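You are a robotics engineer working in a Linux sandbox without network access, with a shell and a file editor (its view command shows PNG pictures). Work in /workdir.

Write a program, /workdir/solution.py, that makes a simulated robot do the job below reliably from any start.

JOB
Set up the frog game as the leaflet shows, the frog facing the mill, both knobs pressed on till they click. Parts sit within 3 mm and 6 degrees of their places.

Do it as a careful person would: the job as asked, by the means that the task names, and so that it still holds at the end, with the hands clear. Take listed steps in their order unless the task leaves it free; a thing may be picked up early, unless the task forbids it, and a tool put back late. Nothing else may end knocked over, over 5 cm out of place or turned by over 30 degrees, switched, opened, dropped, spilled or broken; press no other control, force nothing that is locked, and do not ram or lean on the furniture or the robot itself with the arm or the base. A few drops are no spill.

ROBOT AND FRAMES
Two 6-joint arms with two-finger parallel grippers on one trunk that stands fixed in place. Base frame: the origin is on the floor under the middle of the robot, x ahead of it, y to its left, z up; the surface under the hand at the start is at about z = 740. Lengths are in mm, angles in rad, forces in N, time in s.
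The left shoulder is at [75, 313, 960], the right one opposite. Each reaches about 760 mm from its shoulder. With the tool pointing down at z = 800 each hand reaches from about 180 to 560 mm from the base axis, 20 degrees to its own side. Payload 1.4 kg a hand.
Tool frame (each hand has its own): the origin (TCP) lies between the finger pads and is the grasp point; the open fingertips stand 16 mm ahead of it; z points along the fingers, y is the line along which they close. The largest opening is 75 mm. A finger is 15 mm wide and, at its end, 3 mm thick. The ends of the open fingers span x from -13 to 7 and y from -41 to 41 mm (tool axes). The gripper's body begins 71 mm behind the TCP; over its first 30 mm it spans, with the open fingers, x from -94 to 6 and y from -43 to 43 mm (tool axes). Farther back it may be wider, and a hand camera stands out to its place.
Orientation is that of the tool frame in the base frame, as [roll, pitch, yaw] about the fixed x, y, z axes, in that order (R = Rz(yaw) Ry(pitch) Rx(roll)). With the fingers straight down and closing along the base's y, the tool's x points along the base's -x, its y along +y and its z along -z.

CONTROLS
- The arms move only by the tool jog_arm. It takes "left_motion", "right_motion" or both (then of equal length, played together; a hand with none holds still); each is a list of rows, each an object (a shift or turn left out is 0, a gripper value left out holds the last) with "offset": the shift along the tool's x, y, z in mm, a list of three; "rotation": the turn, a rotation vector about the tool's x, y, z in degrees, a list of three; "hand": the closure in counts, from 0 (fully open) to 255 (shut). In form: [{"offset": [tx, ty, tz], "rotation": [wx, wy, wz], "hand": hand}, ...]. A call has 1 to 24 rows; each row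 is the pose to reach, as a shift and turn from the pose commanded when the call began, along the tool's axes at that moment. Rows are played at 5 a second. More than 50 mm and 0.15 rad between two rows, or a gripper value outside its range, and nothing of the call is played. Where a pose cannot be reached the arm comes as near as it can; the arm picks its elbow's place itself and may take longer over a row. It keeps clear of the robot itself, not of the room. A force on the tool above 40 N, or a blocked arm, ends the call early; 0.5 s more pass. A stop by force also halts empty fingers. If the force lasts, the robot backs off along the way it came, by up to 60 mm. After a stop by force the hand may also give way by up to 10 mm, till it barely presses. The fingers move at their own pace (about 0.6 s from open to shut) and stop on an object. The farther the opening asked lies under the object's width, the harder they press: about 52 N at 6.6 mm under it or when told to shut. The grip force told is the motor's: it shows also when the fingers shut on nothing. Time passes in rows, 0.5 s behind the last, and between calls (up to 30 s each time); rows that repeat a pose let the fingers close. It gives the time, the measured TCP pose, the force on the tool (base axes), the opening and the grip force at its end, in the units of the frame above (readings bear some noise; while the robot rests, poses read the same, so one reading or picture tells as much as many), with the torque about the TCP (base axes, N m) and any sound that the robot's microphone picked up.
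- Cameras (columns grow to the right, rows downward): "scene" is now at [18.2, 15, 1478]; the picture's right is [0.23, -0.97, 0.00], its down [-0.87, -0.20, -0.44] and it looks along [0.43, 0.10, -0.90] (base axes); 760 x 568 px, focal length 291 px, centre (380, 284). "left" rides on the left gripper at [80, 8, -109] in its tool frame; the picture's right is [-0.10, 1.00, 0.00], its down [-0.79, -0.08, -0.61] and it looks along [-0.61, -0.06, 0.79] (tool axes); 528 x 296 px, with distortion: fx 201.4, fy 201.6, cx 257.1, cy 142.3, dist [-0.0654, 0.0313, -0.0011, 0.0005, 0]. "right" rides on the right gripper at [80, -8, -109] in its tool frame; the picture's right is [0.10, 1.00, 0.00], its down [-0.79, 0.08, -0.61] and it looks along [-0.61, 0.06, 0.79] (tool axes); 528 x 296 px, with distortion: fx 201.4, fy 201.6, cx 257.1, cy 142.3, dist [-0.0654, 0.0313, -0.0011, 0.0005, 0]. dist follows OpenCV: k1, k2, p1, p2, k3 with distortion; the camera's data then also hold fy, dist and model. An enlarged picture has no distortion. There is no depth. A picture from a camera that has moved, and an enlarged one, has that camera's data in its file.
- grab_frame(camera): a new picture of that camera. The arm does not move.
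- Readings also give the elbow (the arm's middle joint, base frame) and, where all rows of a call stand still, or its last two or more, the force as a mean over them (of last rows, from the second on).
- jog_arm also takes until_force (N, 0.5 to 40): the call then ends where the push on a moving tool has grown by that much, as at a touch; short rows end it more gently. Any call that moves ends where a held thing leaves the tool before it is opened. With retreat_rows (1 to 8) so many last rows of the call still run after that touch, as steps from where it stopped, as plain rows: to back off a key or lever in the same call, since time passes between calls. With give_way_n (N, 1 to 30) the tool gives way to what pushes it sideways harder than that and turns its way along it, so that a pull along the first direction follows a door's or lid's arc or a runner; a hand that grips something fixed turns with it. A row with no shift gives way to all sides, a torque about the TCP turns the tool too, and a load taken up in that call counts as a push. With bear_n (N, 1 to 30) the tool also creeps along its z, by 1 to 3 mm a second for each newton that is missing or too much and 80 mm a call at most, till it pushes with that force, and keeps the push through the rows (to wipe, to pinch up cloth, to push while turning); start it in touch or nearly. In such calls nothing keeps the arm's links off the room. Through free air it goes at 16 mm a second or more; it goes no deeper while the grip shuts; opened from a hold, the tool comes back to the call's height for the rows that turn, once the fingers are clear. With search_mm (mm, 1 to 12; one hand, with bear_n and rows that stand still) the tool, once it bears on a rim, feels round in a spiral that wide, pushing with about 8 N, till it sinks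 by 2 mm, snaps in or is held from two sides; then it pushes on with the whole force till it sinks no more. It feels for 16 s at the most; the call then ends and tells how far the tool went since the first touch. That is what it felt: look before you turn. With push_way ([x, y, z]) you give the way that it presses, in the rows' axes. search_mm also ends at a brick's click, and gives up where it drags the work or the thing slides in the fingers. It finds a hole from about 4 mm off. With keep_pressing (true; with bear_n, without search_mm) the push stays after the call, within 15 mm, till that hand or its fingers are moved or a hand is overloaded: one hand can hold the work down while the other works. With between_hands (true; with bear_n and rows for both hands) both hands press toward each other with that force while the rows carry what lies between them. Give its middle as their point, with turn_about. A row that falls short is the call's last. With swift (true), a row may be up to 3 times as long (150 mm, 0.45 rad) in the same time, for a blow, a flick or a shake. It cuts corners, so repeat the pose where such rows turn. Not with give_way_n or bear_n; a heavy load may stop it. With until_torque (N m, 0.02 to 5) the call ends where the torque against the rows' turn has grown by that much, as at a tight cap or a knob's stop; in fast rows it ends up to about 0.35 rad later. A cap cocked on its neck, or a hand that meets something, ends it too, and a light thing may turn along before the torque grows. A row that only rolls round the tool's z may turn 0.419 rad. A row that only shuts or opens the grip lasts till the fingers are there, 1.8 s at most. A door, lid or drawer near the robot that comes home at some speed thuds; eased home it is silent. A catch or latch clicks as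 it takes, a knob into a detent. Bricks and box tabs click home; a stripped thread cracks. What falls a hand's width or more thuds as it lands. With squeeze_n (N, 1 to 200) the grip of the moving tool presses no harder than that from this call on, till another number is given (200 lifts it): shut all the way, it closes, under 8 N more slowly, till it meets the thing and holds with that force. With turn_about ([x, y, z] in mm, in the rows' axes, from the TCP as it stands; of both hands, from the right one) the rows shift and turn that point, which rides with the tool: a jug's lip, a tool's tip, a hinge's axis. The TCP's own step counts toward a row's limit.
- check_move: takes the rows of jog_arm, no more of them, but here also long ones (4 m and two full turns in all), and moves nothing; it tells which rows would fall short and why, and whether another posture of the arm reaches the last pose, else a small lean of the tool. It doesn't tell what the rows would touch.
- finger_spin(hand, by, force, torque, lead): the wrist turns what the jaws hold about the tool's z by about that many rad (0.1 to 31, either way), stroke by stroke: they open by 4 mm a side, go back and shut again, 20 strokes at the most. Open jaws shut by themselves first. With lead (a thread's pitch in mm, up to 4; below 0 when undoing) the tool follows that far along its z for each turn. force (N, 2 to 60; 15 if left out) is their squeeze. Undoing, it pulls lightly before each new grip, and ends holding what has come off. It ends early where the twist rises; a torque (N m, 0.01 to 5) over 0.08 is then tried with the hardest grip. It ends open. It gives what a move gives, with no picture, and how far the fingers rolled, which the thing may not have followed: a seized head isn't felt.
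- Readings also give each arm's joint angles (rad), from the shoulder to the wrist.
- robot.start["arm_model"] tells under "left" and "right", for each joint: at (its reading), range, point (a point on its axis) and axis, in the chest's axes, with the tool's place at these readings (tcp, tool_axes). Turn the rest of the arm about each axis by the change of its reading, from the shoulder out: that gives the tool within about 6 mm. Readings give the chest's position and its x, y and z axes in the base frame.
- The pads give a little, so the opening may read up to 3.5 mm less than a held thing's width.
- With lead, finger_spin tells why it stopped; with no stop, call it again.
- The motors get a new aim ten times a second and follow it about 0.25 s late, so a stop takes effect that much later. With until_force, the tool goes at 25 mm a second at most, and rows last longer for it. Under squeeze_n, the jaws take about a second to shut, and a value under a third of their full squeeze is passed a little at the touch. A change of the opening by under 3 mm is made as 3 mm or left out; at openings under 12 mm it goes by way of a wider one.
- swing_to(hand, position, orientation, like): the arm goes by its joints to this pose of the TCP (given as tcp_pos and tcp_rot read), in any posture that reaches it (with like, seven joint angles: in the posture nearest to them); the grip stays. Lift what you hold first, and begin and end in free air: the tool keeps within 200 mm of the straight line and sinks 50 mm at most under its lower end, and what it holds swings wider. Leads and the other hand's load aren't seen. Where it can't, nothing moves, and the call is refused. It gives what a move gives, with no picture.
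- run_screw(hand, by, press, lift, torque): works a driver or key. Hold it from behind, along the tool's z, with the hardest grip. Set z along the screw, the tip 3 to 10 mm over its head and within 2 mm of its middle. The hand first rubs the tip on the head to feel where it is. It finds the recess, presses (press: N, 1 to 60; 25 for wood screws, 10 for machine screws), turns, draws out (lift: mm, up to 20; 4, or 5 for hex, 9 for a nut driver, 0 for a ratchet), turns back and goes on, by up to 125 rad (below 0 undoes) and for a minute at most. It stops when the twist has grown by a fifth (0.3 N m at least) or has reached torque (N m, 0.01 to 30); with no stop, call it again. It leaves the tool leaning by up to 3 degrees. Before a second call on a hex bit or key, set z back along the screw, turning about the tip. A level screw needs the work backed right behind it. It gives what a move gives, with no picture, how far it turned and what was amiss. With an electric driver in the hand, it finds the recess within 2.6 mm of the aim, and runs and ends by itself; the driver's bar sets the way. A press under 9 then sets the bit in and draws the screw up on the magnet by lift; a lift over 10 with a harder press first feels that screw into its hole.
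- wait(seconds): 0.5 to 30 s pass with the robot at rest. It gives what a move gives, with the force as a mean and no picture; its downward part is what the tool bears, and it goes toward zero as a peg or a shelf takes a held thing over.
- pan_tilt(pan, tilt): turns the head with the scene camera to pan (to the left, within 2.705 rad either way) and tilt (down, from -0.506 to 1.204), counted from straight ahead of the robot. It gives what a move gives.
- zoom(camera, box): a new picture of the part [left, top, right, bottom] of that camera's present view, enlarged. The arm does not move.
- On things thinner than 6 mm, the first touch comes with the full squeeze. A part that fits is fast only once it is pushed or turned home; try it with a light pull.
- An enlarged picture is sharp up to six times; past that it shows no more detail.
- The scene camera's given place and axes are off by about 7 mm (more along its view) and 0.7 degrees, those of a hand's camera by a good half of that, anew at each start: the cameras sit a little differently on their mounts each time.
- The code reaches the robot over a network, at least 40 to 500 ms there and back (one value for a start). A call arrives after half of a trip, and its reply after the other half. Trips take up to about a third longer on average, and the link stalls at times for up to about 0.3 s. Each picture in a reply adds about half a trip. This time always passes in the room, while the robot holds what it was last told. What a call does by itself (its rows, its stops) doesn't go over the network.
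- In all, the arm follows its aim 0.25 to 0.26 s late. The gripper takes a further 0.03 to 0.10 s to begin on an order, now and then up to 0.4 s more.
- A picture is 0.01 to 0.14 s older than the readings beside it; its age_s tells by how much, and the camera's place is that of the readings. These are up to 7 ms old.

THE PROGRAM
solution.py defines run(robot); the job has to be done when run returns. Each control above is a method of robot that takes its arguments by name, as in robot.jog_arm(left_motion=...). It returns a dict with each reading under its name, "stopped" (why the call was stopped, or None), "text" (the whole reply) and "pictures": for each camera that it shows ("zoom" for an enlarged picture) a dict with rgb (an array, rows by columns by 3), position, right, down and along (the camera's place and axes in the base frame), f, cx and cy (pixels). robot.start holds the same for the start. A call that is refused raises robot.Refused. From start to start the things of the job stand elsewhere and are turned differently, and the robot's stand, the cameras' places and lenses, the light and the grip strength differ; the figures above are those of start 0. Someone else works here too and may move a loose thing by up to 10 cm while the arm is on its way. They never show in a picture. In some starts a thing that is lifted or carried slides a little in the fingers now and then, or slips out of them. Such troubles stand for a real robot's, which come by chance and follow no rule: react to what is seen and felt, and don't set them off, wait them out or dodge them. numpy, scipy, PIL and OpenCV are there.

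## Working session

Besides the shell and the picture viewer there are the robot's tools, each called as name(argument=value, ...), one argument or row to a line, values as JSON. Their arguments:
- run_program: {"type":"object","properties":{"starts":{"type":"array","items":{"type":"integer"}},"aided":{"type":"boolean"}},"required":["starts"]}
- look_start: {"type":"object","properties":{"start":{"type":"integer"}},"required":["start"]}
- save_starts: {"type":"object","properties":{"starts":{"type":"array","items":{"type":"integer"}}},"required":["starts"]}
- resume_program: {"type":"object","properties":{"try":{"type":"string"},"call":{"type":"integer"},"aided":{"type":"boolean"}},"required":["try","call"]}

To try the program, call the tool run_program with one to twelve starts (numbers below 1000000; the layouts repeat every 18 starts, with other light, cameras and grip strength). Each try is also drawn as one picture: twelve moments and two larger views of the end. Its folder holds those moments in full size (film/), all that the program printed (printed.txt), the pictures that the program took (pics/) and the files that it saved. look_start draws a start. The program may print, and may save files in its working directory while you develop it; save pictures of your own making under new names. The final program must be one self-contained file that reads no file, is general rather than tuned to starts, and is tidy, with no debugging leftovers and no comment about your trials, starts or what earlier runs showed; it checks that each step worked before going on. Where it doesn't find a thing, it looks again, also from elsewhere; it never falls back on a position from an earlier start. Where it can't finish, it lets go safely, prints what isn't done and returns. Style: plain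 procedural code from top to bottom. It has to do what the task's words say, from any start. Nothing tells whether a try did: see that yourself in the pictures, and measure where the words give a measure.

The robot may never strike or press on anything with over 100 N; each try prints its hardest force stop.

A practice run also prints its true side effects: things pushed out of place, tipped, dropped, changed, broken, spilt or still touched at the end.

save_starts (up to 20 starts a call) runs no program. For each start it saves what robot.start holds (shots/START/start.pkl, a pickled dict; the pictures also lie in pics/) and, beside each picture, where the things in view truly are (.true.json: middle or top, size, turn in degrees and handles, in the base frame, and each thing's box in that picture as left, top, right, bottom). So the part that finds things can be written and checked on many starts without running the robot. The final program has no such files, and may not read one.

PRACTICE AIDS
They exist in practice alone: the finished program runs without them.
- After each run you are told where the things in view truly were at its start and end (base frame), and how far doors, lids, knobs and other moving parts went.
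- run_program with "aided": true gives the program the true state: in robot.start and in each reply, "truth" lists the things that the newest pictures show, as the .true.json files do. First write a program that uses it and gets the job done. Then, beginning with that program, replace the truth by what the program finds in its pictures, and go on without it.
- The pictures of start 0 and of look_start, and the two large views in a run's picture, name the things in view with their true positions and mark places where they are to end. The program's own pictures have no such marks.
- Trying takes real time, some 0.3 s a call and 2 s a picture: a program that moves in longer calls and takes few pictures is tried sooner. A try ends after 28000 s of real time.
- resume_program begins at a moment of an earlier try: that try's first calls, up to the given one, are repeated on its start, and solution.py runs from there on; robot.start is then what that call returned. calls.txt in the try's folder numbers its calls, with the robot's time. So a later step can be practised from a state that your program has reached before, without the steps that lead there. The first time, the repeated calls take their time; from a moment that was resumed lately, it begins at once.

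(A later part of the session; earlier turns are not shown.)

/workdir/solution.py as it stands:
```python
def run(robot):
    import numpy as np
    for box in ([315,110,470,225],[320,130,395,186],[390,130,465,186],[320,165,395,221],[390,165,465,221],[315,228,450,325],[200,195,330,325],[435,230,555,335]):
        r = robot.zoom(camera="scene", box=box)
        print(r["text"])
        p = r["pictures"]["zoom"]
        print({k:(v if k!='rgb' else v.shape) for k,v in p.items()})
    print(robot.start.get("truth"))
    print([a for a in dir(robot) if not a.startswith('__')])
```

View /workdir/runs/003_start1/film.png

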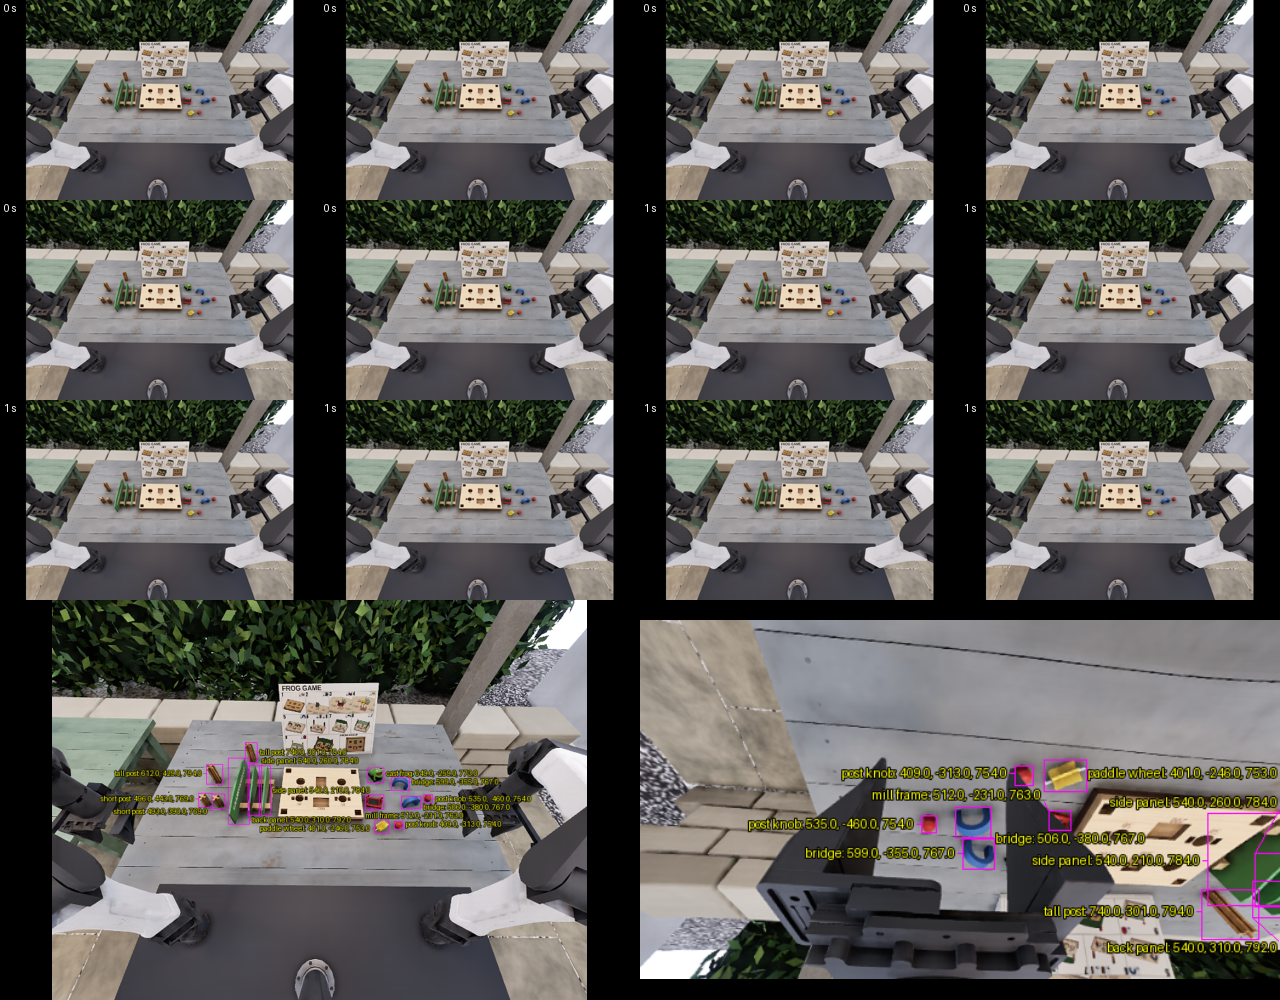

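View /workdir/runs/003_start1/pics/001_zoom.png

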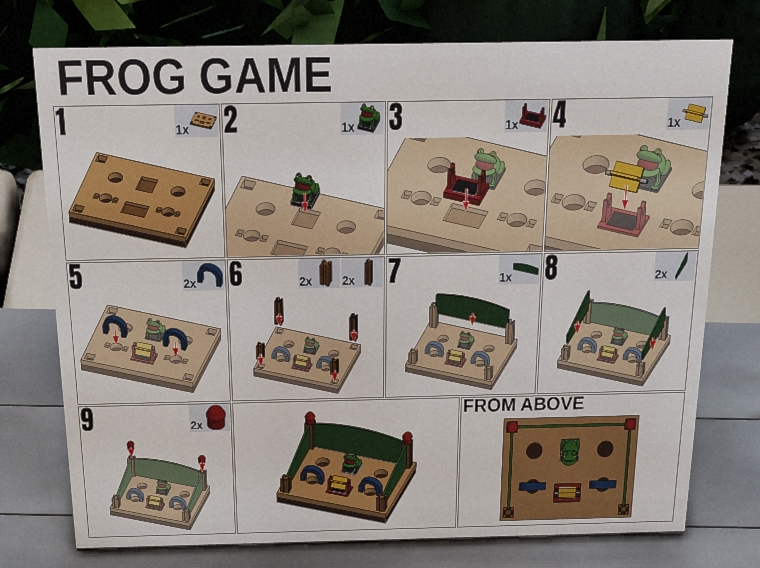

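View /workdir/runs/003_start1/pics/006_zoom.png

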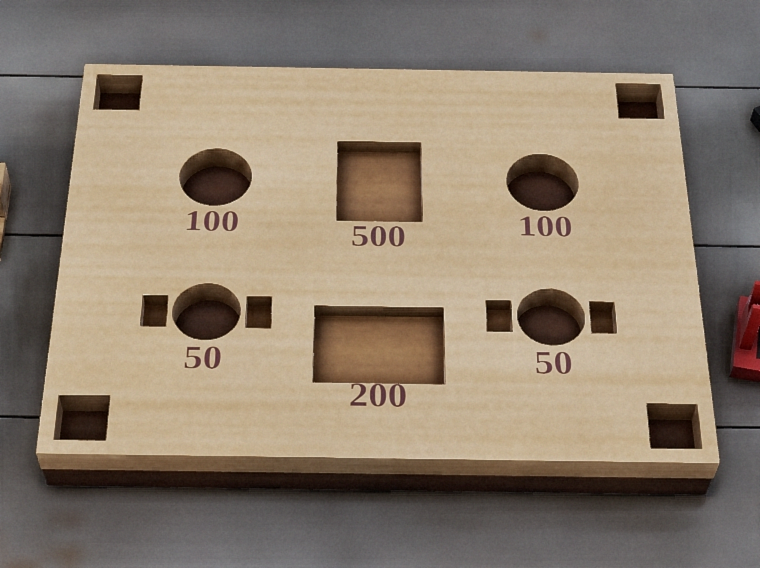

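View /workdir/runs/003_start1/pics/007_zoom.png

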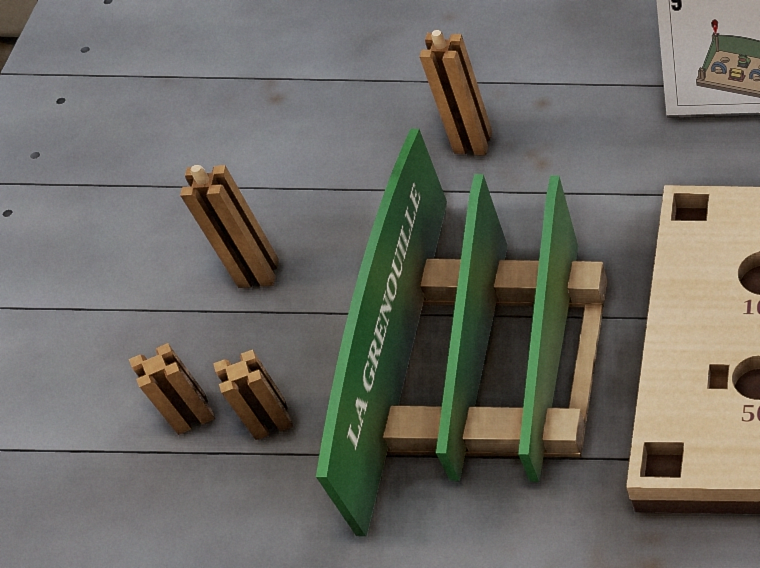

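View /workdir/runs/003_start1/pics/008_zoom.png

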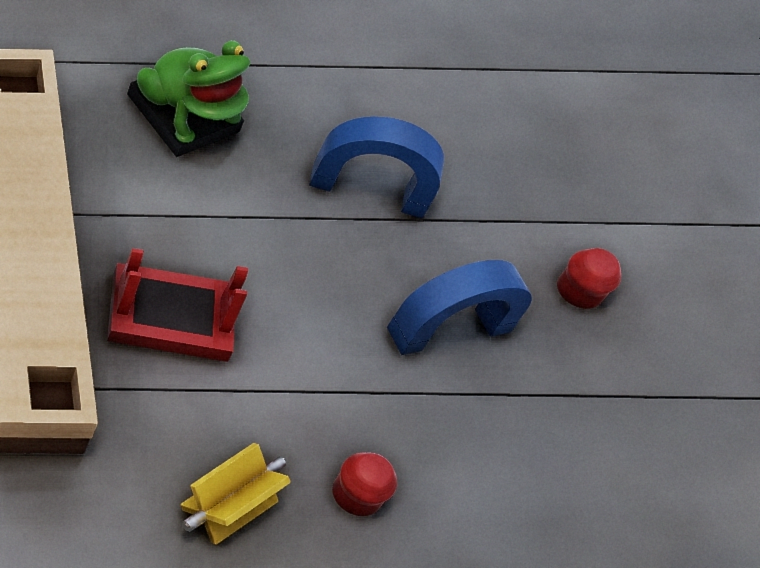

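View /workdir/runs/003_start1/pics/004_zoom.png

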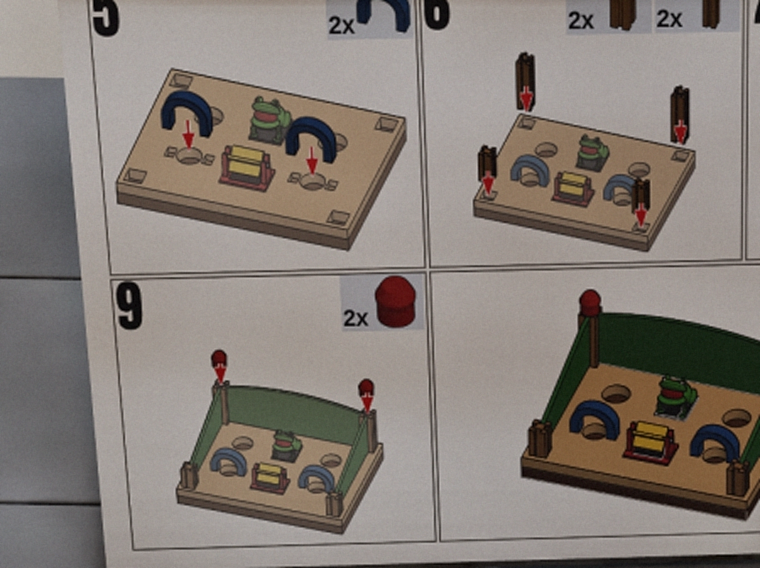

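View /workdir/runs/003_start1/pics/005_zoom.png

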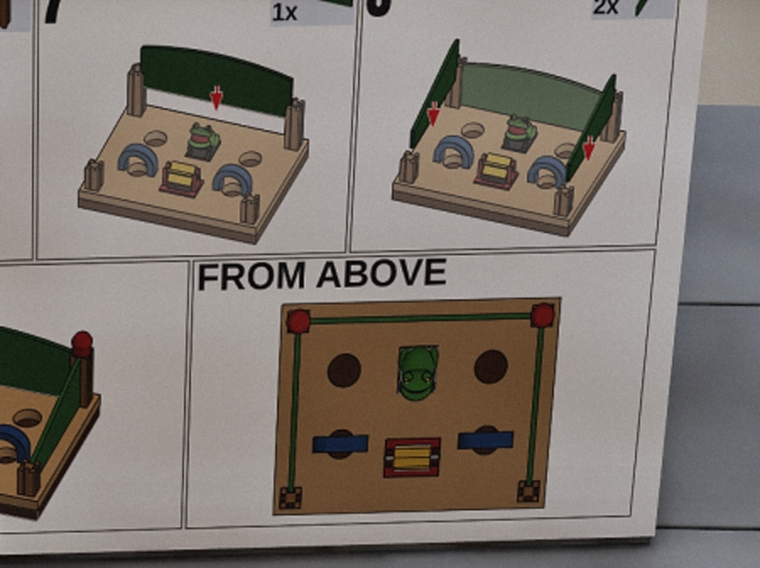

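View /workdir/runs/003_start1/pics/003_zoom.png

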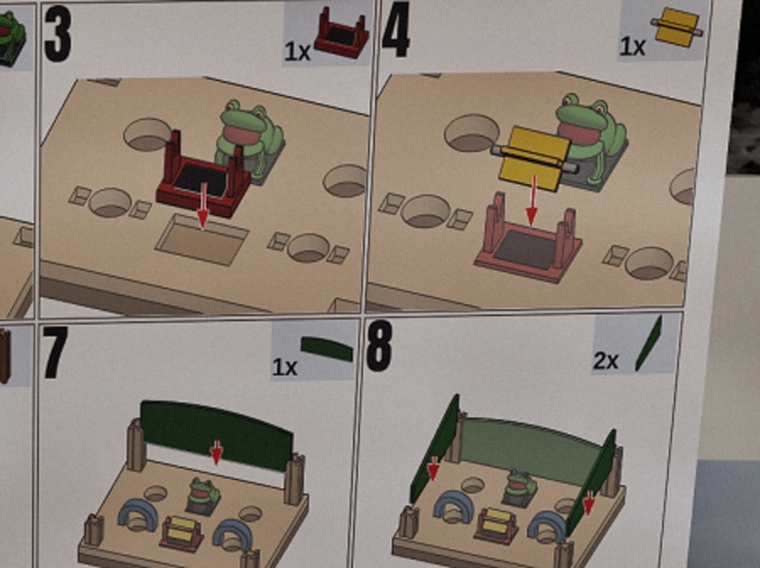

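```bash
cd /workdir; mkdir -p dev; cat > dev/k0.py <<'EOF'
import pickle, numpy as np
from scipy.spatial.transform import Rotation as Ro
np.set_printoptions(precision=2,suppress=True)
for s in (0,1,5,11):
    d=pickle.load(open(f'/workdir/shots/{s}/start.pkl','rb'))
    print(s,d['chest position'],d['head pan, tilt'], {c:(p['f'],p['cx'],p['cy']) for c,p in d['pictures'].items()})
    for h in ('left','right'):
        m=d['arm_model'][h]
        P=np.array(m['point']);A=np.array(m['axis']);q=np.array(m['at']);tcp=np.array(m['tcp']);T=np.array(m['tool_axes']).T
        # undo joints to the zero pose (j5 at pi/2)
        q0=np.array([0,0,0,np.pi/2,0,np.pi/2,0])
        P=P.copy();A=A.copy()
        for i in range(6,-1,-1):
            if i==2: continue
            R=Ro.from_rotvec(A[i]/np.linalg.norm(A[i])*(q0[i]-q[i])).as_matrix()
            for j in range(i+1,7):
                P[j]=P[i]+R@(P[j]-P[i]);A[j]=R@A[j]
            tcp=P[i]+R@(tcp-P[i]);T=R@T
        print(h,P.round(1).tolist(),tcp)
        if s==0: print(A,T)
        p=d['pictures'][h]; Rt=Ro.from_euler('xyz',d[h+'_tcp_rot']).as_matrix()
        print('   cam in tool',Rt.T@(p['position']-d[h+'_tcp_pos']),(Rt.T@np.array([p['right'],p['down'],p['along']]).T).T.round(3).tolist(),p.get('dist'))
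EOF
python3 dev/k0.py
python3 - <<'EOF'
from PIL import Image
ims=[Image.open(f'/workdir/shots/{s}/pics/000_scene.png') for s in range(18)]
W=Image.new('RGB',(1520,1140))
for i,s in enumerate((2,3,11,12)):
    W.paste(ims[s],((i%2)*760,(i//2)*570))
W.save('/workdir/dev/m.png')
EOF
```

```text
0 [-0.0, -0.1, 960.1] [0.23, 1.112] {'scene': (290.8, 380.0, 284.0), 'right': (201.4, 257.1, 142.3), 'left': (201.4, 257.1, 142.3)}
left [[60.0, 300.0, -40.9], [80.0, 300.0, 0.0], [80.0, 300.0, 0.0], [79.9, 300.0, 264.0], [325.0, 300.0, 324.1], [399.1, 300.0, 363.5], [434.3, 300.0, 324.0]] [565.36 300.08 280.08]
[[ 0.  0. -1.]
 [ 0.  1.  0.]
 [ 0.  0.  0.]
 [ 0.  1.  0.]
 [ 0.  1.  0.]
 [-0.  0.  1.]
 [-1.  0. -0.]] [[ 0. -0.  1.]
 [-0.  1. -0.]
 [-1.  0.  0.]]
   cam in tool [  79.96    7.65 -109.05] [[-0.096, 0.995, -0.001], [-0.788, -0.077, -0.61], [-0.608, -0.058, 0.792]] [-0.07  0.03 -0.    0.    0.  ]
right [[60.0, -300.0, -40.9], [79.9, -300.0, 0.0], [79.9, -300.0, 0.0], [80.0, -300.0, 264.0], [325.1, -300.0, 324.0], [399.0, -300.0, 363.4], [434.4, -300.0, 324.0]] [ 565.36 -300.04  279.96]
[[ 0.  0.  1.]
 [ 0.  1.  0.]
 [ 0.  0.  0.]
 [ 0.  1.  0.]
 [ 0.  1.  0.]
 [-0.  0. -1.]
 [ 1. -0. -0.]] [[-0.  0.  1.]
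 [-0.  1. -0.]
 [-1. -0. -0.]]
   cam in tool [  79.64   -7.49 -109.89] [[0.099, 0.995, -0.002], [-0.787, 0.077, -0.612], [-0.609, 0.062, 0.791]] [-0.07  0.03 -0.    0.    0.  ]
1 [-0.1, 0.1, 960.0] [0.0, 0.986] {'scene': (306.7, 380.0, 284.0), 'right': (201.4, 257.1, 142.3), 'left': (201.4, 257.1, 142.3)}
left [[60.0, 300.0, -40.9], [80.0, 300.0, 0.0], [80.0, 300.0, 0.0], [80.0, 300.0, 264.0], [325.0, 300.0, 324.0], [399.0, 300.0, 363.5], [434.3, 300.0, 324.0]] [565.26 299.96 279.98]
   cam in tool [  79.87    8.16 -109.07] [[-0.1, 0.995, 0.001], [-0.786, -0.078, -0.613], [-0.61, -0.062, 0.79]] [-0.07  0.03 -0.    0.    0.  ]
right [[60.0, -300.0, -40.9], [80.0, -299.9, -0.0], [80.0, -299.9, -0.0], [80.0, -300.0, 264.0], [325.0, -299.9, 324.0], [399.0, -300.0, 363.4], [434.3, -300.0, 323.9]] [ 565.31 -300.01  279.95]
   cam in tool [  79.8    -7.23 -109.68] [[0.095, 0.996, 0.0], [-0.786, 0.075, -0.613], [-0.61, 0.058, 0.79]] [-0.07  0.03 -0.    0.    0.  ]
5 [0.0, -0.0, 960.1] [-0.082, 1.175] {'scene': (300.3, 380.0, 284.0), 'right': (201.4, 257.1, 142.3), 'left': (201.4, 257.1, 142.3)}
left [[60.0, 300.0, -40.9], [80.1, 300.0, 0.0], [80.1, 300.0, 0.0], [80.0, 300.0, 264.0], [325.0, 300.0, 324.0], [399.1, 300.0, 363.5], [434.3, 300.0, 324.1]] [565.36 299.97 280.  ]
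   cam in tool [  79.84    7.54 -109.33] [[-0.098, 0.995, -0.0], [-0.787, -0.077, -0.612], [-0.609, -0.06, 0.791]] [-0.07  0.03 -0.    0.    0.  ]
right [[60.0, -300.0, -40.9], [80.0, -300.0, 0.0], [80.0, -300.0, 0.0], [80.0, -299.9, 264.0], [325.0, -300.0, 324.0], [399.0, -300.0, 363.5], [434.3, -300.0, 324.0]] [ 565.25 -299.97  279.98]
   cam in tool [  79.74   -8.09 -109.79] [[0.097, 0.995, -0.0], [-0.787, 0.077, -0.611], [-0.609, 0.06, 0.791]] [-0.07  0.03 -0.    0.    0.  ]
11 [-0.1, 0.1, 960.0] [0.065, 1.004] {'scene': (385.8, 380.0, 284.0), 'right': (201.4, 257.1, 142.3), 'left': (201.4, 257.1, 142.3)}
left [[60.0, 300.0, -40.9], [80.0, 300.0, 0.0], [80.0, 300.0, 0.0], [80.0, 300.0, 264.0], [325.0, 299.9, 324.0], [399.0, 299.9, 363.5], [434.3, 300.0, 324.1]] [565.32 299.99 280.04]
   cam in tool [  80.08    7.74 -109.54] [[-0.096, 0.995, 0.0], [-0.787, -0.076, -0.612], [-0.609, -0.059, 0.791]] [-0.07  0.03 -0.    0.    0.  ]
right [[60.0, -300.0, -40.9], [80.0, -300.0, 0.0], [80.0, -300.0, 0.0], [80.0, -299.9, 264.0], [325.0, -300.0, 324.1], [399.0, -300.0, 363.6], [434.3, -300.1, 324.1]] [ 565.29 -300.06  280.1 ]
   cam in tool [  79.54   -7.41 -109.39] [[0.097, 0.995, -0.001], [-0.787, 0.076, -0.613], [-0.61, 0.061, 0.79]] [-0.07  0.03 -0.    0.    0.  ]
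```

View /workdir/dev/m.png

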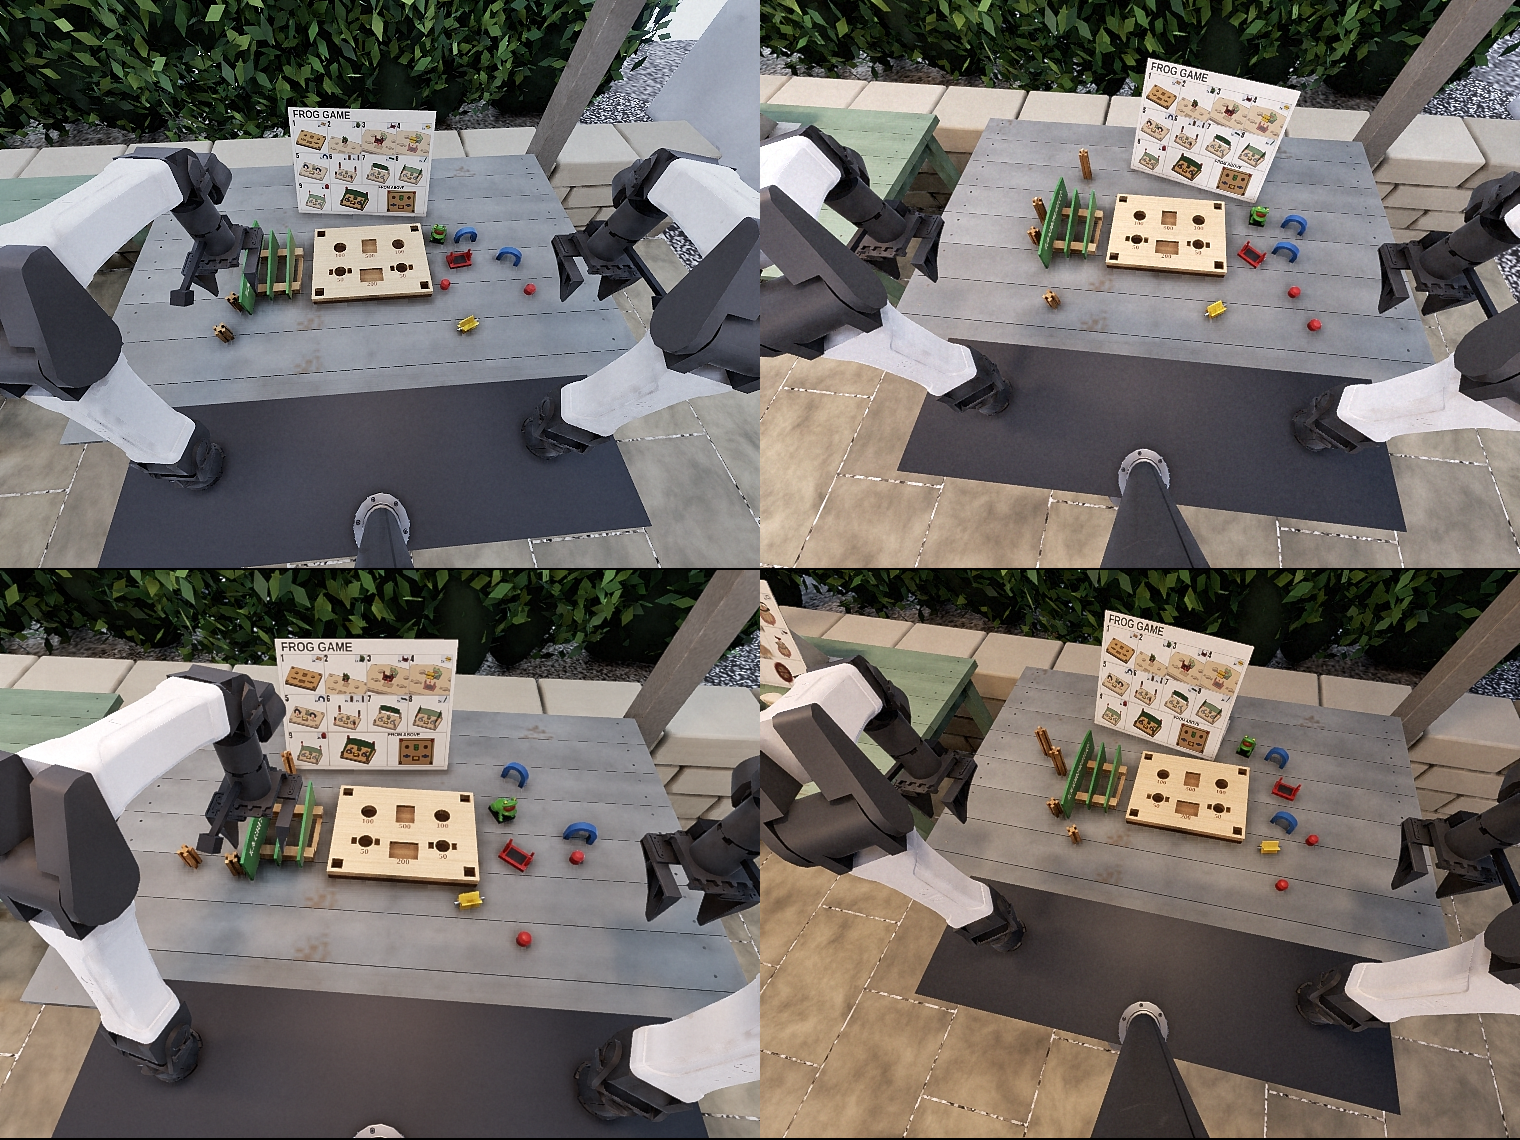

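```bash
cd /workdir; cat > dev/kin.py <<'EOF'
import numpy as np
from scipy.spatial.transform import Rotation as Ro
SIDE={'left':1.0,'right':-1.0}
T0=np.array([[0,0,1.],[0,1,0],[-1,0,0]])
def Rz(a): c,s=np.cos(a),np.sin(a); return np.array([[c,-s,0],[s,c,0],[0,0,1.]])
def Ry(a): c,s=np.cos(a),np.sin(a); return np.array([[c,0,s],[0,1.,0],[-s,0,c]])
def Rx(a): c,s=np.cos(a),np.sin(a); return np.array([[1.,0,0],[0,c,-s],[0,s,c]])
FORE=np.hypot(245,60); FANG=np.arctan2(60,245)
LIM=np.array([[-2.58,2.58],[-1.5359,2.0595],[0.035,3.054],[-1.5359,1.5359],[-1.5359,1.5359],[-2.0595,2.0595]])
def ik(hand,p,R):
    """pan, shoulder, elbow, pitch, yaw, roll ; spare reach"""
    w=p-166.3*R[:,2]-44*R[:,0]-np.array([60,300*SIDE[hand],960.])
    pan=np.arctan2(w[1],w[0])
    M=Rz(-pan)@R@T0.T
    c=np.arcsin(np.clip(M[1,0],-1,1)); b=np.arctan2(-M[2,0],M[0,0]); d=np.arctan2(-M[1,2],M[1,1])
    r=np.hypot(w[0],w[1])-20-74*np.cos(b); z=w[2]+74*np.sin(b)
    L=np.hypot(r,z); spare=264+FORE-L
    L=min(L,264+FORE-1e-6)
    bend=np.arccos(np.clip((L*L-264**2-FORE**2)/(2*264*FORE),-1,1))
    q2=np.arctan2(r,z)-np.arctan2(FORE*np.sin(bend),264+FORE*np.cos(bend))
    q3=bend+FANG
    q=np.array([pan,q2,q3,b+np.pi/2-q2-q3,c,d])
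    return q,spare,np.min(np.minimum(q-LIM[:,0],LIM[:,1]-q))
def fk(hand,q):
    pan,q2,q3,q4,c,d=q
    a=q2+q3
    r=20+264*np.sin(q2)+FORE*np.sin(a-FANG)+74*np.sin(a+q4); z=264*np.cos(q2)+FORE*np.cos(a-FANG)+74*np.cos(a+q4)
    R=Rz(pan)@Ry(a+q4-np.pi/2)@Rz(c)@Rx(d)@T0
    return np.array([60+r*np.cos(pan),300*SIDE[hand]+r*np.sin(pan),960+z])+166.3*R[:,2]+44*R[:,0],R
def tool(yaw,lean,side=0):
    """fingers down, heading yaw (deg), leaning forward by lean about the closing line"""
    return Rz(np.radians(yaw))@Rx(np.radians(side))@Ry(-np.radians(lean))@np.diag([-1.,1,-1])
EOF
cat > dev/k1.py <<'EOF'
from kin import *
import pickle
np.set_printoptions(precision=3,suppress=True)
d=pickle.load(open('/workdir/shots/0/start.pkl','rb'))
for h in SIDE:
    print(ik(h,np.array(d[h+'_tcp_pos']),Ro.from_euler('xyz',d[h+'_tcp_rot']).as_matrix()),d[h+'_joint angles'])
def leans(h,p,yaw,ms=5):
    ok=[l for l in range(-90,91,2) if (lambda r:r[1]>ms and r[2]>0.03)(ik(h,np.array(p,float),tool(yaw,l)))]
    return (ok[0],ok[-1]) if ok else None
for name,h,p in [('frog','right',(595,-15,810)),('frog hi','right',(595,-15,850)),('mill','right',(505,-15,790)),('bridgeL','right',(520,70,800)),('bridgeL','left',(520,70,800)),('bridgeR','right',(520,-100,800)),
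  ('tallL','left',(650,125,840)),('tallL hi','left',(650,125,885)),('tallR','left',(650,-155,840)),('tallR hi','left',(650,-155,885)),('tallR','right',(650,-155,885)),('shortR','left',(450,-155,830)),('shortL','left',(450,125,830)),
  ('sideR','left',(550,-155,920)),('sideR','left',(550,-155,830)),('sideR','left',(500,-155,830)),('sideR','right',(550,-155,920)),('sideL','left',(550,125,920)),('knobL','right',(650,125,880)),('knobL','left',(650,125,880)),
  ('back','left',(650,60,920)),('back','left',(650,60,850)),('back550','left',(550,60,920)),('back550','left',(550,-15,920)),('back600','left',(600,90,920)),('back500','left',(500,-15,920)),('back520','left',(520,40,920))]:
    print(name,h,p,{y:leans(h,p,y) for y in (0,90,-90,45,-45)})
EOF
cd dev; python3 k1.py
```

```text
(array([0.722, 0.075, 1.801, 1.262, 0.005, 0.716]), np.float64(149.23825139048847), np.float64(0.2741310558762322)) [-0.723, 0.075, 0.0, 1.801, 1.262, 1.576, -0.716]
(array([-0.447,  0.097,  1.595,  1.444, -0.009, -0.44 ]), np.float64(113.85188452454724), np.float64(0.09193994951626205)) [-0.447, 0.096, 0.0, 1.593, 1.445, 1.578, -0.442]
frog right (595, -15, 810) {0: (34, 90), 90: (58, 90), -90: (-62, -50), 45: (32, 90), -45: None}
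frog hi right (595, -15, 850) {0: (36, 90), 90: (62, 90), -90: (-62, -52), 45: (34, 90), -45: None}
mill right (505, -15, 790) {0: (12, 88), 90: (12, 90), -90: (-56, -10), 45: (12, 84), -45: (14, 72)}
bridgeL right (520, 70, 800) {0: (32, 90), 90: (36, 90), -90: None, 45: (26, 90), -45: None}
bridgeL left (520, 70, 800) {0: (8, 86), 90: (-74, 12), -90: (6, 90), 45: (4, 86), -45: (8, 84)}
bridgeR right (520, -100, 800) {0: (6, 84), 90: (-2, 90), -90: (-82, 18), 45: (6, 84), -45: (-2, 86)}
tallL left (650, 125, 840) {0: (36, 90), 90: None, -90: None, 45: (64, 90), -45: (38, 90)}
tallL hi left (650, 125, 885) {0: (38, 90), 90: None, -90: None, 45: (68, 90), -45: (40, 90)}
tallR left (650, -155, 840) {0: None, 90: None, -90: None, 45: None, -45: (74, 90)}
tallR hi left (650, -155, 885) {0: None, 90: None, -90: None, 45: None, -45: (74, 90)}
tallR right (650, -155, 885) {0: (36, 90), 90: None, -90: None, 45: (40, 90), -45: (60, 90)}
shortR left (450, -155, 830) {0: (40, 90), 90: None, -90: (36, 90), 45: None, -45: (30, 90)}
shortL left (450, 125, 830) {0: (-12, 80), 90: (-86, 16), -90: (-28, 86), 45: (-32, 86), -45: (-12, 80)}
sideR left (550, -155, 920) {0: (66, 90), 90: None, -90: (70, 90), 45: None, -45: (52, 90)}
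sideR left (550, -155, 830) {0: (62, 90), 90: None, -90: (66, 90), 45: None, -45: (46, 90)}
sideR left (500, -155, 830) {0: (50, 90), 90: None, -90: (50, 90), 45: None, -45: (38, 90)}
sideR right (550, -155, 920) {0: (16, 90), 90: (32, 82), -90: (-82, -12), 45: (18, 90), -45: (22, 90)}
sideL left (550, 125, 920) {0: (20, 90), 90: (-86, -14), -90: (36, 86), 45: (30, 90), -45: (20, 90)}
knobL right (650, 125, 880) {0: (84, 90), 90: None, -90: None, 45: (66, 90), -45: None}
knobL left (650, 125, 880) {0: (38, 90), 90: None, -90: None, 45: (68, 90), -45: (40, 90)}
back left (650, 60, 920) {0: (46, 90), 90: None, -90: (88, 90), 45: (86, 90), -45: (48, 90)}
back left (650, 60, 850) {0: (42, 90), 90: None, -90: (86, 90), 45: (86, 90), -45: (42, 90)}
back550 left (550, 60, 920) {0: (26, 90), 90: (-72, -22), -90: (42, 90), 45: (60, 86), -45: (24, 90)}
back550 left (550, -15, 920) {0: (36, 90), 90: (-46, -34), -90: (52, 90), 45: None, -45: (32, 90)}
back600 left (600, 90, 920) {0: (34, 90), 90: (-80, -68), -90: (74, 90), 45: (66, 90), -45: (34, 90)}
back500 left (500, -15, 920) {0: (26, 90), 90: None, -90: (32, 90), 45: None, -45: (24, 90)}
back520 left (520, 40, 920) {0: (22, 90), 90: (-66, -10), -90: (30, 90), 45: (56, 78), -45: (20, 90)}
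```

```bash
cd /workdir; cat > dev/mv0.py <<'EOF'
import time
CMD={}
def rows_to(hand,p,R,step=25,grip=None):
    p0,R0=CMD[hand]
    dp=R0.T@(np.asarray(p,float)-p0); rv=Ro.from_matrix(R0.T@R).as_rotvec()
    n=int(min(24,max(1,np.ceil(max(np.linalg.norm(dp)/step,np.linalg.norm(rv)/0.12)))))
    rows=[{"offset":list(dp*k/n),"rotation":list(np.degrees(rv)*k/n)} for k in range(1,n+1)]
    if grip is not None:
        for r in rows: r["hand"]=grip
    return rows
def meas(r,hand): return np.array(r[hand+'_tcp_pos']),Ro.from_euler('xyz',r[hand+'_tcp_rot']).as_matrix()
def rep(tag,hand,r,t0):
    p,R=meas(r,hand); pc,Rc=CMD[hand]
    print(tag,'t',r['time'],'real %.1f'%(time.time()-t0),'p',p,'err',(p-pc).round(1),np.degrees(Ro.from_matrix(R@Rc.T).as_rotvec()).round(1),'F',r[hand+'_wrist_force'],'w',r[hand+'_grip_width'],'stop',r['stopped'],list(r['pictures']))
def jog(robot,hand,p,R,step=25,grip=None,**kw):
    t0=time.time()
    r=robot.jog_arm(**{hand+'_motion':rows_to(hand,p,R,step,grip)},**kw); CMD[hand]=(np.array(p,float),R)
    rep('jog',hand,r,t0); return r
def swing(robot,hand,p,R):
    t0=time.time()
    r=robot.swing_to(hand=hand,position=list(map(float,p)),orientation=list(Ro.from_matrix(R).as_euler('xyz'))); CMD[hand]=(np.array(p,float),R)
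    rep('swing',hand,r,t0); return r
EOF
cat dev/kin.py dev/mv0.py > solution.py; cat >> solution.py <<'EOF'
def boxof(pic,P,half):
    d=np.array(P)-pic['position']; z=d@pic['along']
    u=pic['cx']+pic['f']*(d@pic['right'])/z; v=pic['cy']+pic['f']*(d@pic['down'])/z
    return [int(u-half),int(v-half*.75),int(u+half),int(v+half*.75)]
def run(robot):
    h='right'; sc=robot.start['pictures']['scene']
    r=swing(robot,h,(480,-100,900),tool(0,15)); print(r['text'])
    r=jog(robot,h,(500,-100,860),tool(0,15)); print(r['text'])
    t0=time.time(); robot.zoom(camera='scene',box=boxof(sc,(460,-100,920),80)); print(time.time()-t0)
    t0=time.time(); robot.zoom(camera='right',box=[132,40,396,188]); print(time.time()-t0)
    r=jog(robot,h,(450,-100,900),tool(80,50))
    robot.zoom(camera='scene',box=boxof(sc,(450,-180,920),80))
    r=jog(robot,h,(515,-100,820),tool(0,15),grip=255)
    r=jog(robot,h,(518,-100,778),tool(0,15),until_force=10); print(r['text'])
    r=jog(robot,h,(478,-100,778),tool(0,15),step=5,until_force=25); print(r['text'])
    r=robot.jog_arm(right_motion=[{"offset":[0,0,-40]}]); print(r['text'])
    r=robot.check_move(right_motion=[{"offset":[-200,0,0]}]); print(r)
EOF
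```

```text
(no output)
```

run_program(
  starts=[1],
)

```text
start 1: the program ran to its end; ended at 15 s after 11 calls; force stops 0; side effects: none; picture: runs/004_start1/film.png
truly, at the start (base frame, mm): tall post middle [740.0, 301.0, 794.0], turned -92.0 degrees; short post middle [493.0, 390.0, 769.0], turned -63.0 degrees; tall post middle [612.0, 429.0, 794.0], turned -84.0 degrees; short post middle [496.0, 443.0, 769.0], turned -58.0 degrees; back panel middle [540.0, 310.0, 792.0], turned 0.0 degrees; side panel middle [540.0, 260.0, 784.0], turned 0.0 degrees; side panel middle [540.0, 210.0, 784.0], turned 0.0 degrees; cast frog middle [649.0, -259.0, 773.0], turned -64.0 degrees; mill frame middle [512.0, -231.0, 763.0], turned -101.0 degrees; paddle wheel middle [401.0, -246.0, 753.0], turned -55.0 degrees; bridge middle [599.0, -355.0, 767.0], turned -110.0 degrees; bridge middle [506.0, -380.0, 767.0], turned -76.0 degrees; post knob middle [409.0, -313.0, 754.0], turned -106.0 degrees; post knob middle [535.0, -460.0, 754.0], turned -73.0 degrees
truly, at the end (base frame, mm): tall post middle [740.0, 301.0, 794.0], turned -92.0 degrees; short post middle [493.0, 390.0, 769.0], turned -63.0 degrees; tall post middle [612.0, 429.0, 794.0], turned -84.0 degrees; short post middle [496.0, 443.0, 769.0], turned -58.0 degrees; back panel middle [540.0, 310.0, 792.0], turned 0.0 degrees; side panel middle [540.0, 260.0, 784.0], turned 0.0 degrees; side panel middle [540.0, 210.0, 784.0], turned 0.0 degrees; cast frog middle [649.0, -259.0, 773.0], turned -64.0 degrees; mill frame middle [512.0, -231.0, 763.0], turned -101.0 degrees; paddle wheel middle [401.0, -246.0, 753.0], turned -55.0 degrees; bridge middle [599.0,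 -355.0, 767.0], turned -110.0 degrees; bridge middle [506.0, -380.0, 767.0], turned -76.0 degrees; post knob middle [409.0, -313.0, 754.0], turned -106.0 degrees; post knob middle [535.0, -460.0, 754.0], turned -73.0 degrees; game board middle [550.0, -15.0, 757.0], turned -90.0 degrees; leaflet middle [878.0, -46.0, 873.0], turned -86.0 degrees
ght_elbow: [280.0, -203.8, 1104.8]
right joints allow a turn about the tool's z of: [1.571, -2.443]
chest position: [-0.1, 0.1, 960.0]
chest axes: [[1.0, 0.0, 0.0], [0.0, 1.0, 0.0], [0.0, 0.0, 1.0]]
head pan, tilt: [0.0, 0.986]
stopped in row 2 (right hand): the force on the tool changed by as much as was asked; the commanded pose now lies on the row's line, as far along as the tool got
jog t 14.5 real 2.4 p [494.6 -99.4 786.6] err [16.6  0.6  8.6] [ 0.2 -4.  -0.2] F [7.9, -0.2, -1.0] w 0.0 stop None []
time: 14.5
left_tcp_pos: [239.6, 484.5, 994.4]
left_tcp_rot: [3.133, -0.002, -3.135]
left_wrist_force: [0.9, -0.1, -0.6]
left_ft_torque: [0.01, -0.03, 0.0]
left_grip_width: 74.9
left_grasp_force: 0.0
left_joint angles: [-0.688, 0.066, 0.0, 1.702, 1.37, 1.578, -0.681]
left_elbow: [88.9, 324.0, 1222.9]
right_tcp_pos: [494.6, -99.4, 786.6]
right_tcp_rot: [3.137, 0.332, 3.136]
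right_wrist_force: [7.9, -0.2, -1.0]
right_ft_torque: [0.02, -0.02, -0.01]
right_grip_width: 0.0
right_grasp_force: 36.2
right_joint angles: [0.442, 0.841, 0.0, 1.407, 0.592, 1.709, 0.426]
right_elbow: [256.0, -206.9, 1136.0]
right joints allow a turn about the tool's z of: [1.571, -2.618]
chest position: [0.0, 0.1, 960.0]
chest axes: [[1.0, 0.0, -0.0001], [0.0, 1.0, 0.0], [0.0001, 0.0, 1.0]]
head pan, tilt: [0.0, 0.986]
time: 15.3
left_tcp_pos: [239.6, 484.5, 994.4]
left_tcp_rot: [3.133, -0.002, -3.135]
left_wrist_force: [0.5, 0.8, 1.0]
left_ft_torque: [0.05, -0.02, -0.02]
left_grip_width: 74.9
left_grasp_force: 0.0
left_joint angles: [-0.686, 0.066, 0.0, 1.702, 1.37, 1.578, -0.681]
left_elbow: [88.9, 324.0, 1222.9]
right_tcp_pos: [469.4, -102.2, 823.5]
right_tcp_rot: [-3.133, 0.265, -3.138]
right_wrist_force: [-0.7, 0.3, -0.7]
right_ft_torque: [-0.01, -0.03, 0.0]
right_grip_width: 0.0
right_grasp_force: 36.1
right_joint angles: [0.454, 0.747, 0.0, 1.41, 0.745, 1.693, 0.436]
right_elbow: [239.0, -213.0, 1154.0]
right joints allow a turn about the tool's z of: [1.571, -2.618]
chest position: [-0.1, 0.1, 960.0]
chest axes: [[1.0, 0.0, 0.0], [0.0, 1.0, 0.0], [0.0, 0.0, 1.0]]
head pan, tilt: [0.0, 0.986]
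{'stopped': None, 'text': "right hand would fall short: row 1 (row 1: the arm can't take that pose from this posture; short by 106.0 mm and 0.0 rad; no clear posture reaches the last pose from here)", 'right hand would fall short': "row 1 (row 1: the arm can't take that pose from this posture; short by 106.0 mm and 0.0 rad; no clear posture reaches the last pose from here)", 'pictures': {}}
```

```bash
cd /workdir; d=$(ls -d runs/* | tail -1); cut -c1-420 $d/printed.txt | grep -v '^left_\|^chest\|^head'; ls $d/pics/*.png
```

```text
swing t 1.4 real 1.2 p [ 480.1 -100.   901.2] err [0.1 0.  1.2] [-0.  -0.2  0.1] F [-1.1, -1.1, -0.6] w 74.9 stop None []
time: 1.4
right_tcp_pos: [480.1, -100.0, 901.2]
right_tcp_rot: [3.142, 0.265, -3.14]
right_wrist_force: [-1.1, -1.1, -0.6]
right_ft_torque: [-0.01, -0.01, 0.02]
right_grip_width: 74.9
right_grasp_force: 0.1
right_joint angles: [0.445, 0.723, 0.0, 1.138, 1.038, 1.682, 0.429]
right_elbow: [235.9, -215.9, 1158.0]
jog t 2.4 real 0.8 p [499.  -99.1 860.4] err [-1.   0.9  0.4] [-0.2  0.1 -0.3] F [-4.4, -2.1, -0.1] w 74.9 stop None []
time: 2.4
right_tcp_pos: [499.0, -99.1, 860.4]
right_tcp_rot: [-3.138, 0.26, 3.138]
right_wrist_force: [-4.4, -2.1, -0.1]
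right_ft_torque: [-0.04, 0.0, -0.04]
right_grip_width: 74.9
right_grasp_force: 0.0
right_joint angles: [0.431, 0.833, 0.0, 1.11, 0.963, 1.681, 0.421]
right_elbow: [256.2, -210.0, 1137.9]
right joints allow a turn about the tool's z of: [1.571, -2.443]
1.0531065464019775
0.49459195137023926
jog t 6.2 real 3.0 p [ 451.1 -100.3  899.3] err [ 1.1 -0.3 -0.7] [ 0.  -0.1 -0.4] F [-0.2, 1.0, 0.1] w 74.9 stop None []
jog t 9.8 real 3.0 p [ 515.7 -100.8  819.8] err [ 0.7 -0.8 -0.2] [-0.   0.1  0.2] F [-2.6, -1.5, 0.2] w 0.0 stop None []
jog t 12.3 real 2.3 p [ 518.5 -100.4  787.5] err [ 0.5 -0.4  9.5] [-0.  -0.   0.1] F [-1.1, -0.5, 0.5] w 0.0 stop stopped in row 2 (right hand): the force on the tool changed by as much as was asked; the commanded pose now lies on the row's line, as far along as the tool got []
time: 12.3
right_tcp_pos: [518.5, -100.4, 787.5]
right_tcp_rot: [3.142, 0.262, -3.14]
right_wrist_force: [-1.1, -0.5, 0.5]
right_ft_torque: [-0.02, 0.07, 0.0]
right_grip_width: 0.0
right_grasp_force: 36.5
right_joint angles: [0.41, 0.988, 0.0, 1.121, 0.791, 1.674, 0.396]
right_elbow: [280.0, -203.8, 1104.8]
right joints allow a turn about the tool's z of: [1.571, -2.443]
stopped in row 2 (right hand): the force on the tool changed by as much as was asked; the commanded pose now lies on the row's line, as far along as the tool got
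jog t 14.5 real 2.4 p [494.6 -99.4 786.6] err [16.6  0.6  8.6] [ 0.2 -4.  -0.2] F [7.9, -0.2, -1.0] w 0.0 stop None []
time: 14.5
right_tcp_pos: [494.6, -99.4, 786.6]
right_tcp_rot: [3.137, 0.332, 3.136]
right_wrist_force: [7.9, -0.2, -1.0]
right_ft_torque: [0.02, -0.02, -0.01]
right_grip_width: 0.0
right_grasp_force: 36.2
right_joint angles: [0.442, 0.841, 0.0, 1.407, 0.592, 1.709, 0.426]
right_elbow: [256.0, -206.9, 1136.0]
right joints allow a turn about the tool's z of: [1.571, -2.618]
time: 15.3
right_tcp_pos: [469.4, -102.2, 823.5]
right_tcp_rot: [-3.133, 0.265, -3.138]
right_wrist_force: [-0.7, 0.3, -0.7]
right_ft_torque: [-0.01, -0.03, 0.0]
right_grip_width: 0.0
right_grasp_force: 36.1
right_joint angles: [0.454, 0.747, 0.0, 1.41, 0.745, 1.693, 0.436]
right_elbow: [239.0, -213.0, 1154.0]
right joints allow a turn about the tool's z of: [1.571, -2.618]
{'stopped': None, 'text': "right hand would fall short: row 1 (row 1: the arm can't take that pose from this posture; short by 106.0 mm and 0.0 rad; no clear posture reaches the last pose from here)", 'right hand would fall short': "row 1 (row 1: the arm can't take that pose from this posture; short by 106.0 mm and 0.0 rad; no clear posture reaches the last pose from here)", 'pictures': {}}
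runs/004_start1/pics/000_left.png
runs/004_start1/pics/000_right.png
runs/004_start1/pics/000_scene.png
runs/004_start1/pics/003_zoom.png
runs/004_start1/pics/004_zoom.png
runs/004_start1/pics/007_zoom.png
```

```bash
cd /workdir; cat > dev/mont.py <<'EOF'
import sys
from PIL import Image
out=sys.argv[1]; cols=int(sys.argv[2]); w=int(sys.argv[3]); fs=sys.argv[4:]
ims=[Image.open(f).convert('RGB') for f in fs]
ims=[i.resize((w,int(i.height*w/i.width)),Image.LANCZOS) for i in ims]
rows=[ims[i:i+cols] for i in range(0,len(ims),cols)]
W=Image.new('RGB',(cols*w,sum(max(i.height for i in r) for r in rows)))
y=0
for r in rows:
    for k,i in enumerate(r): W.paste(i,(k*w,y))
    y+=max(i.height for i in r)
W.save(out)
EOF
python3 dev/mont.py dev/m.png 2 760 runs/004_start1/pics/00[347]_zoom.png $(ls runs/004_start1/film/10*); cat runs/004_start1/pics/004_zoom.json
```

```text
{"position": [393.6, -105.9, 945.8], "right": [-0.0879, 0.9958, -0.0283], "down": [0.6031, 0.0758, 0.7941], "along": [0.7928, 0.0526, -0.6072], "f": 390.9, "cx": 250.1, "cy": 204.4, "age_s": 0.035}
```

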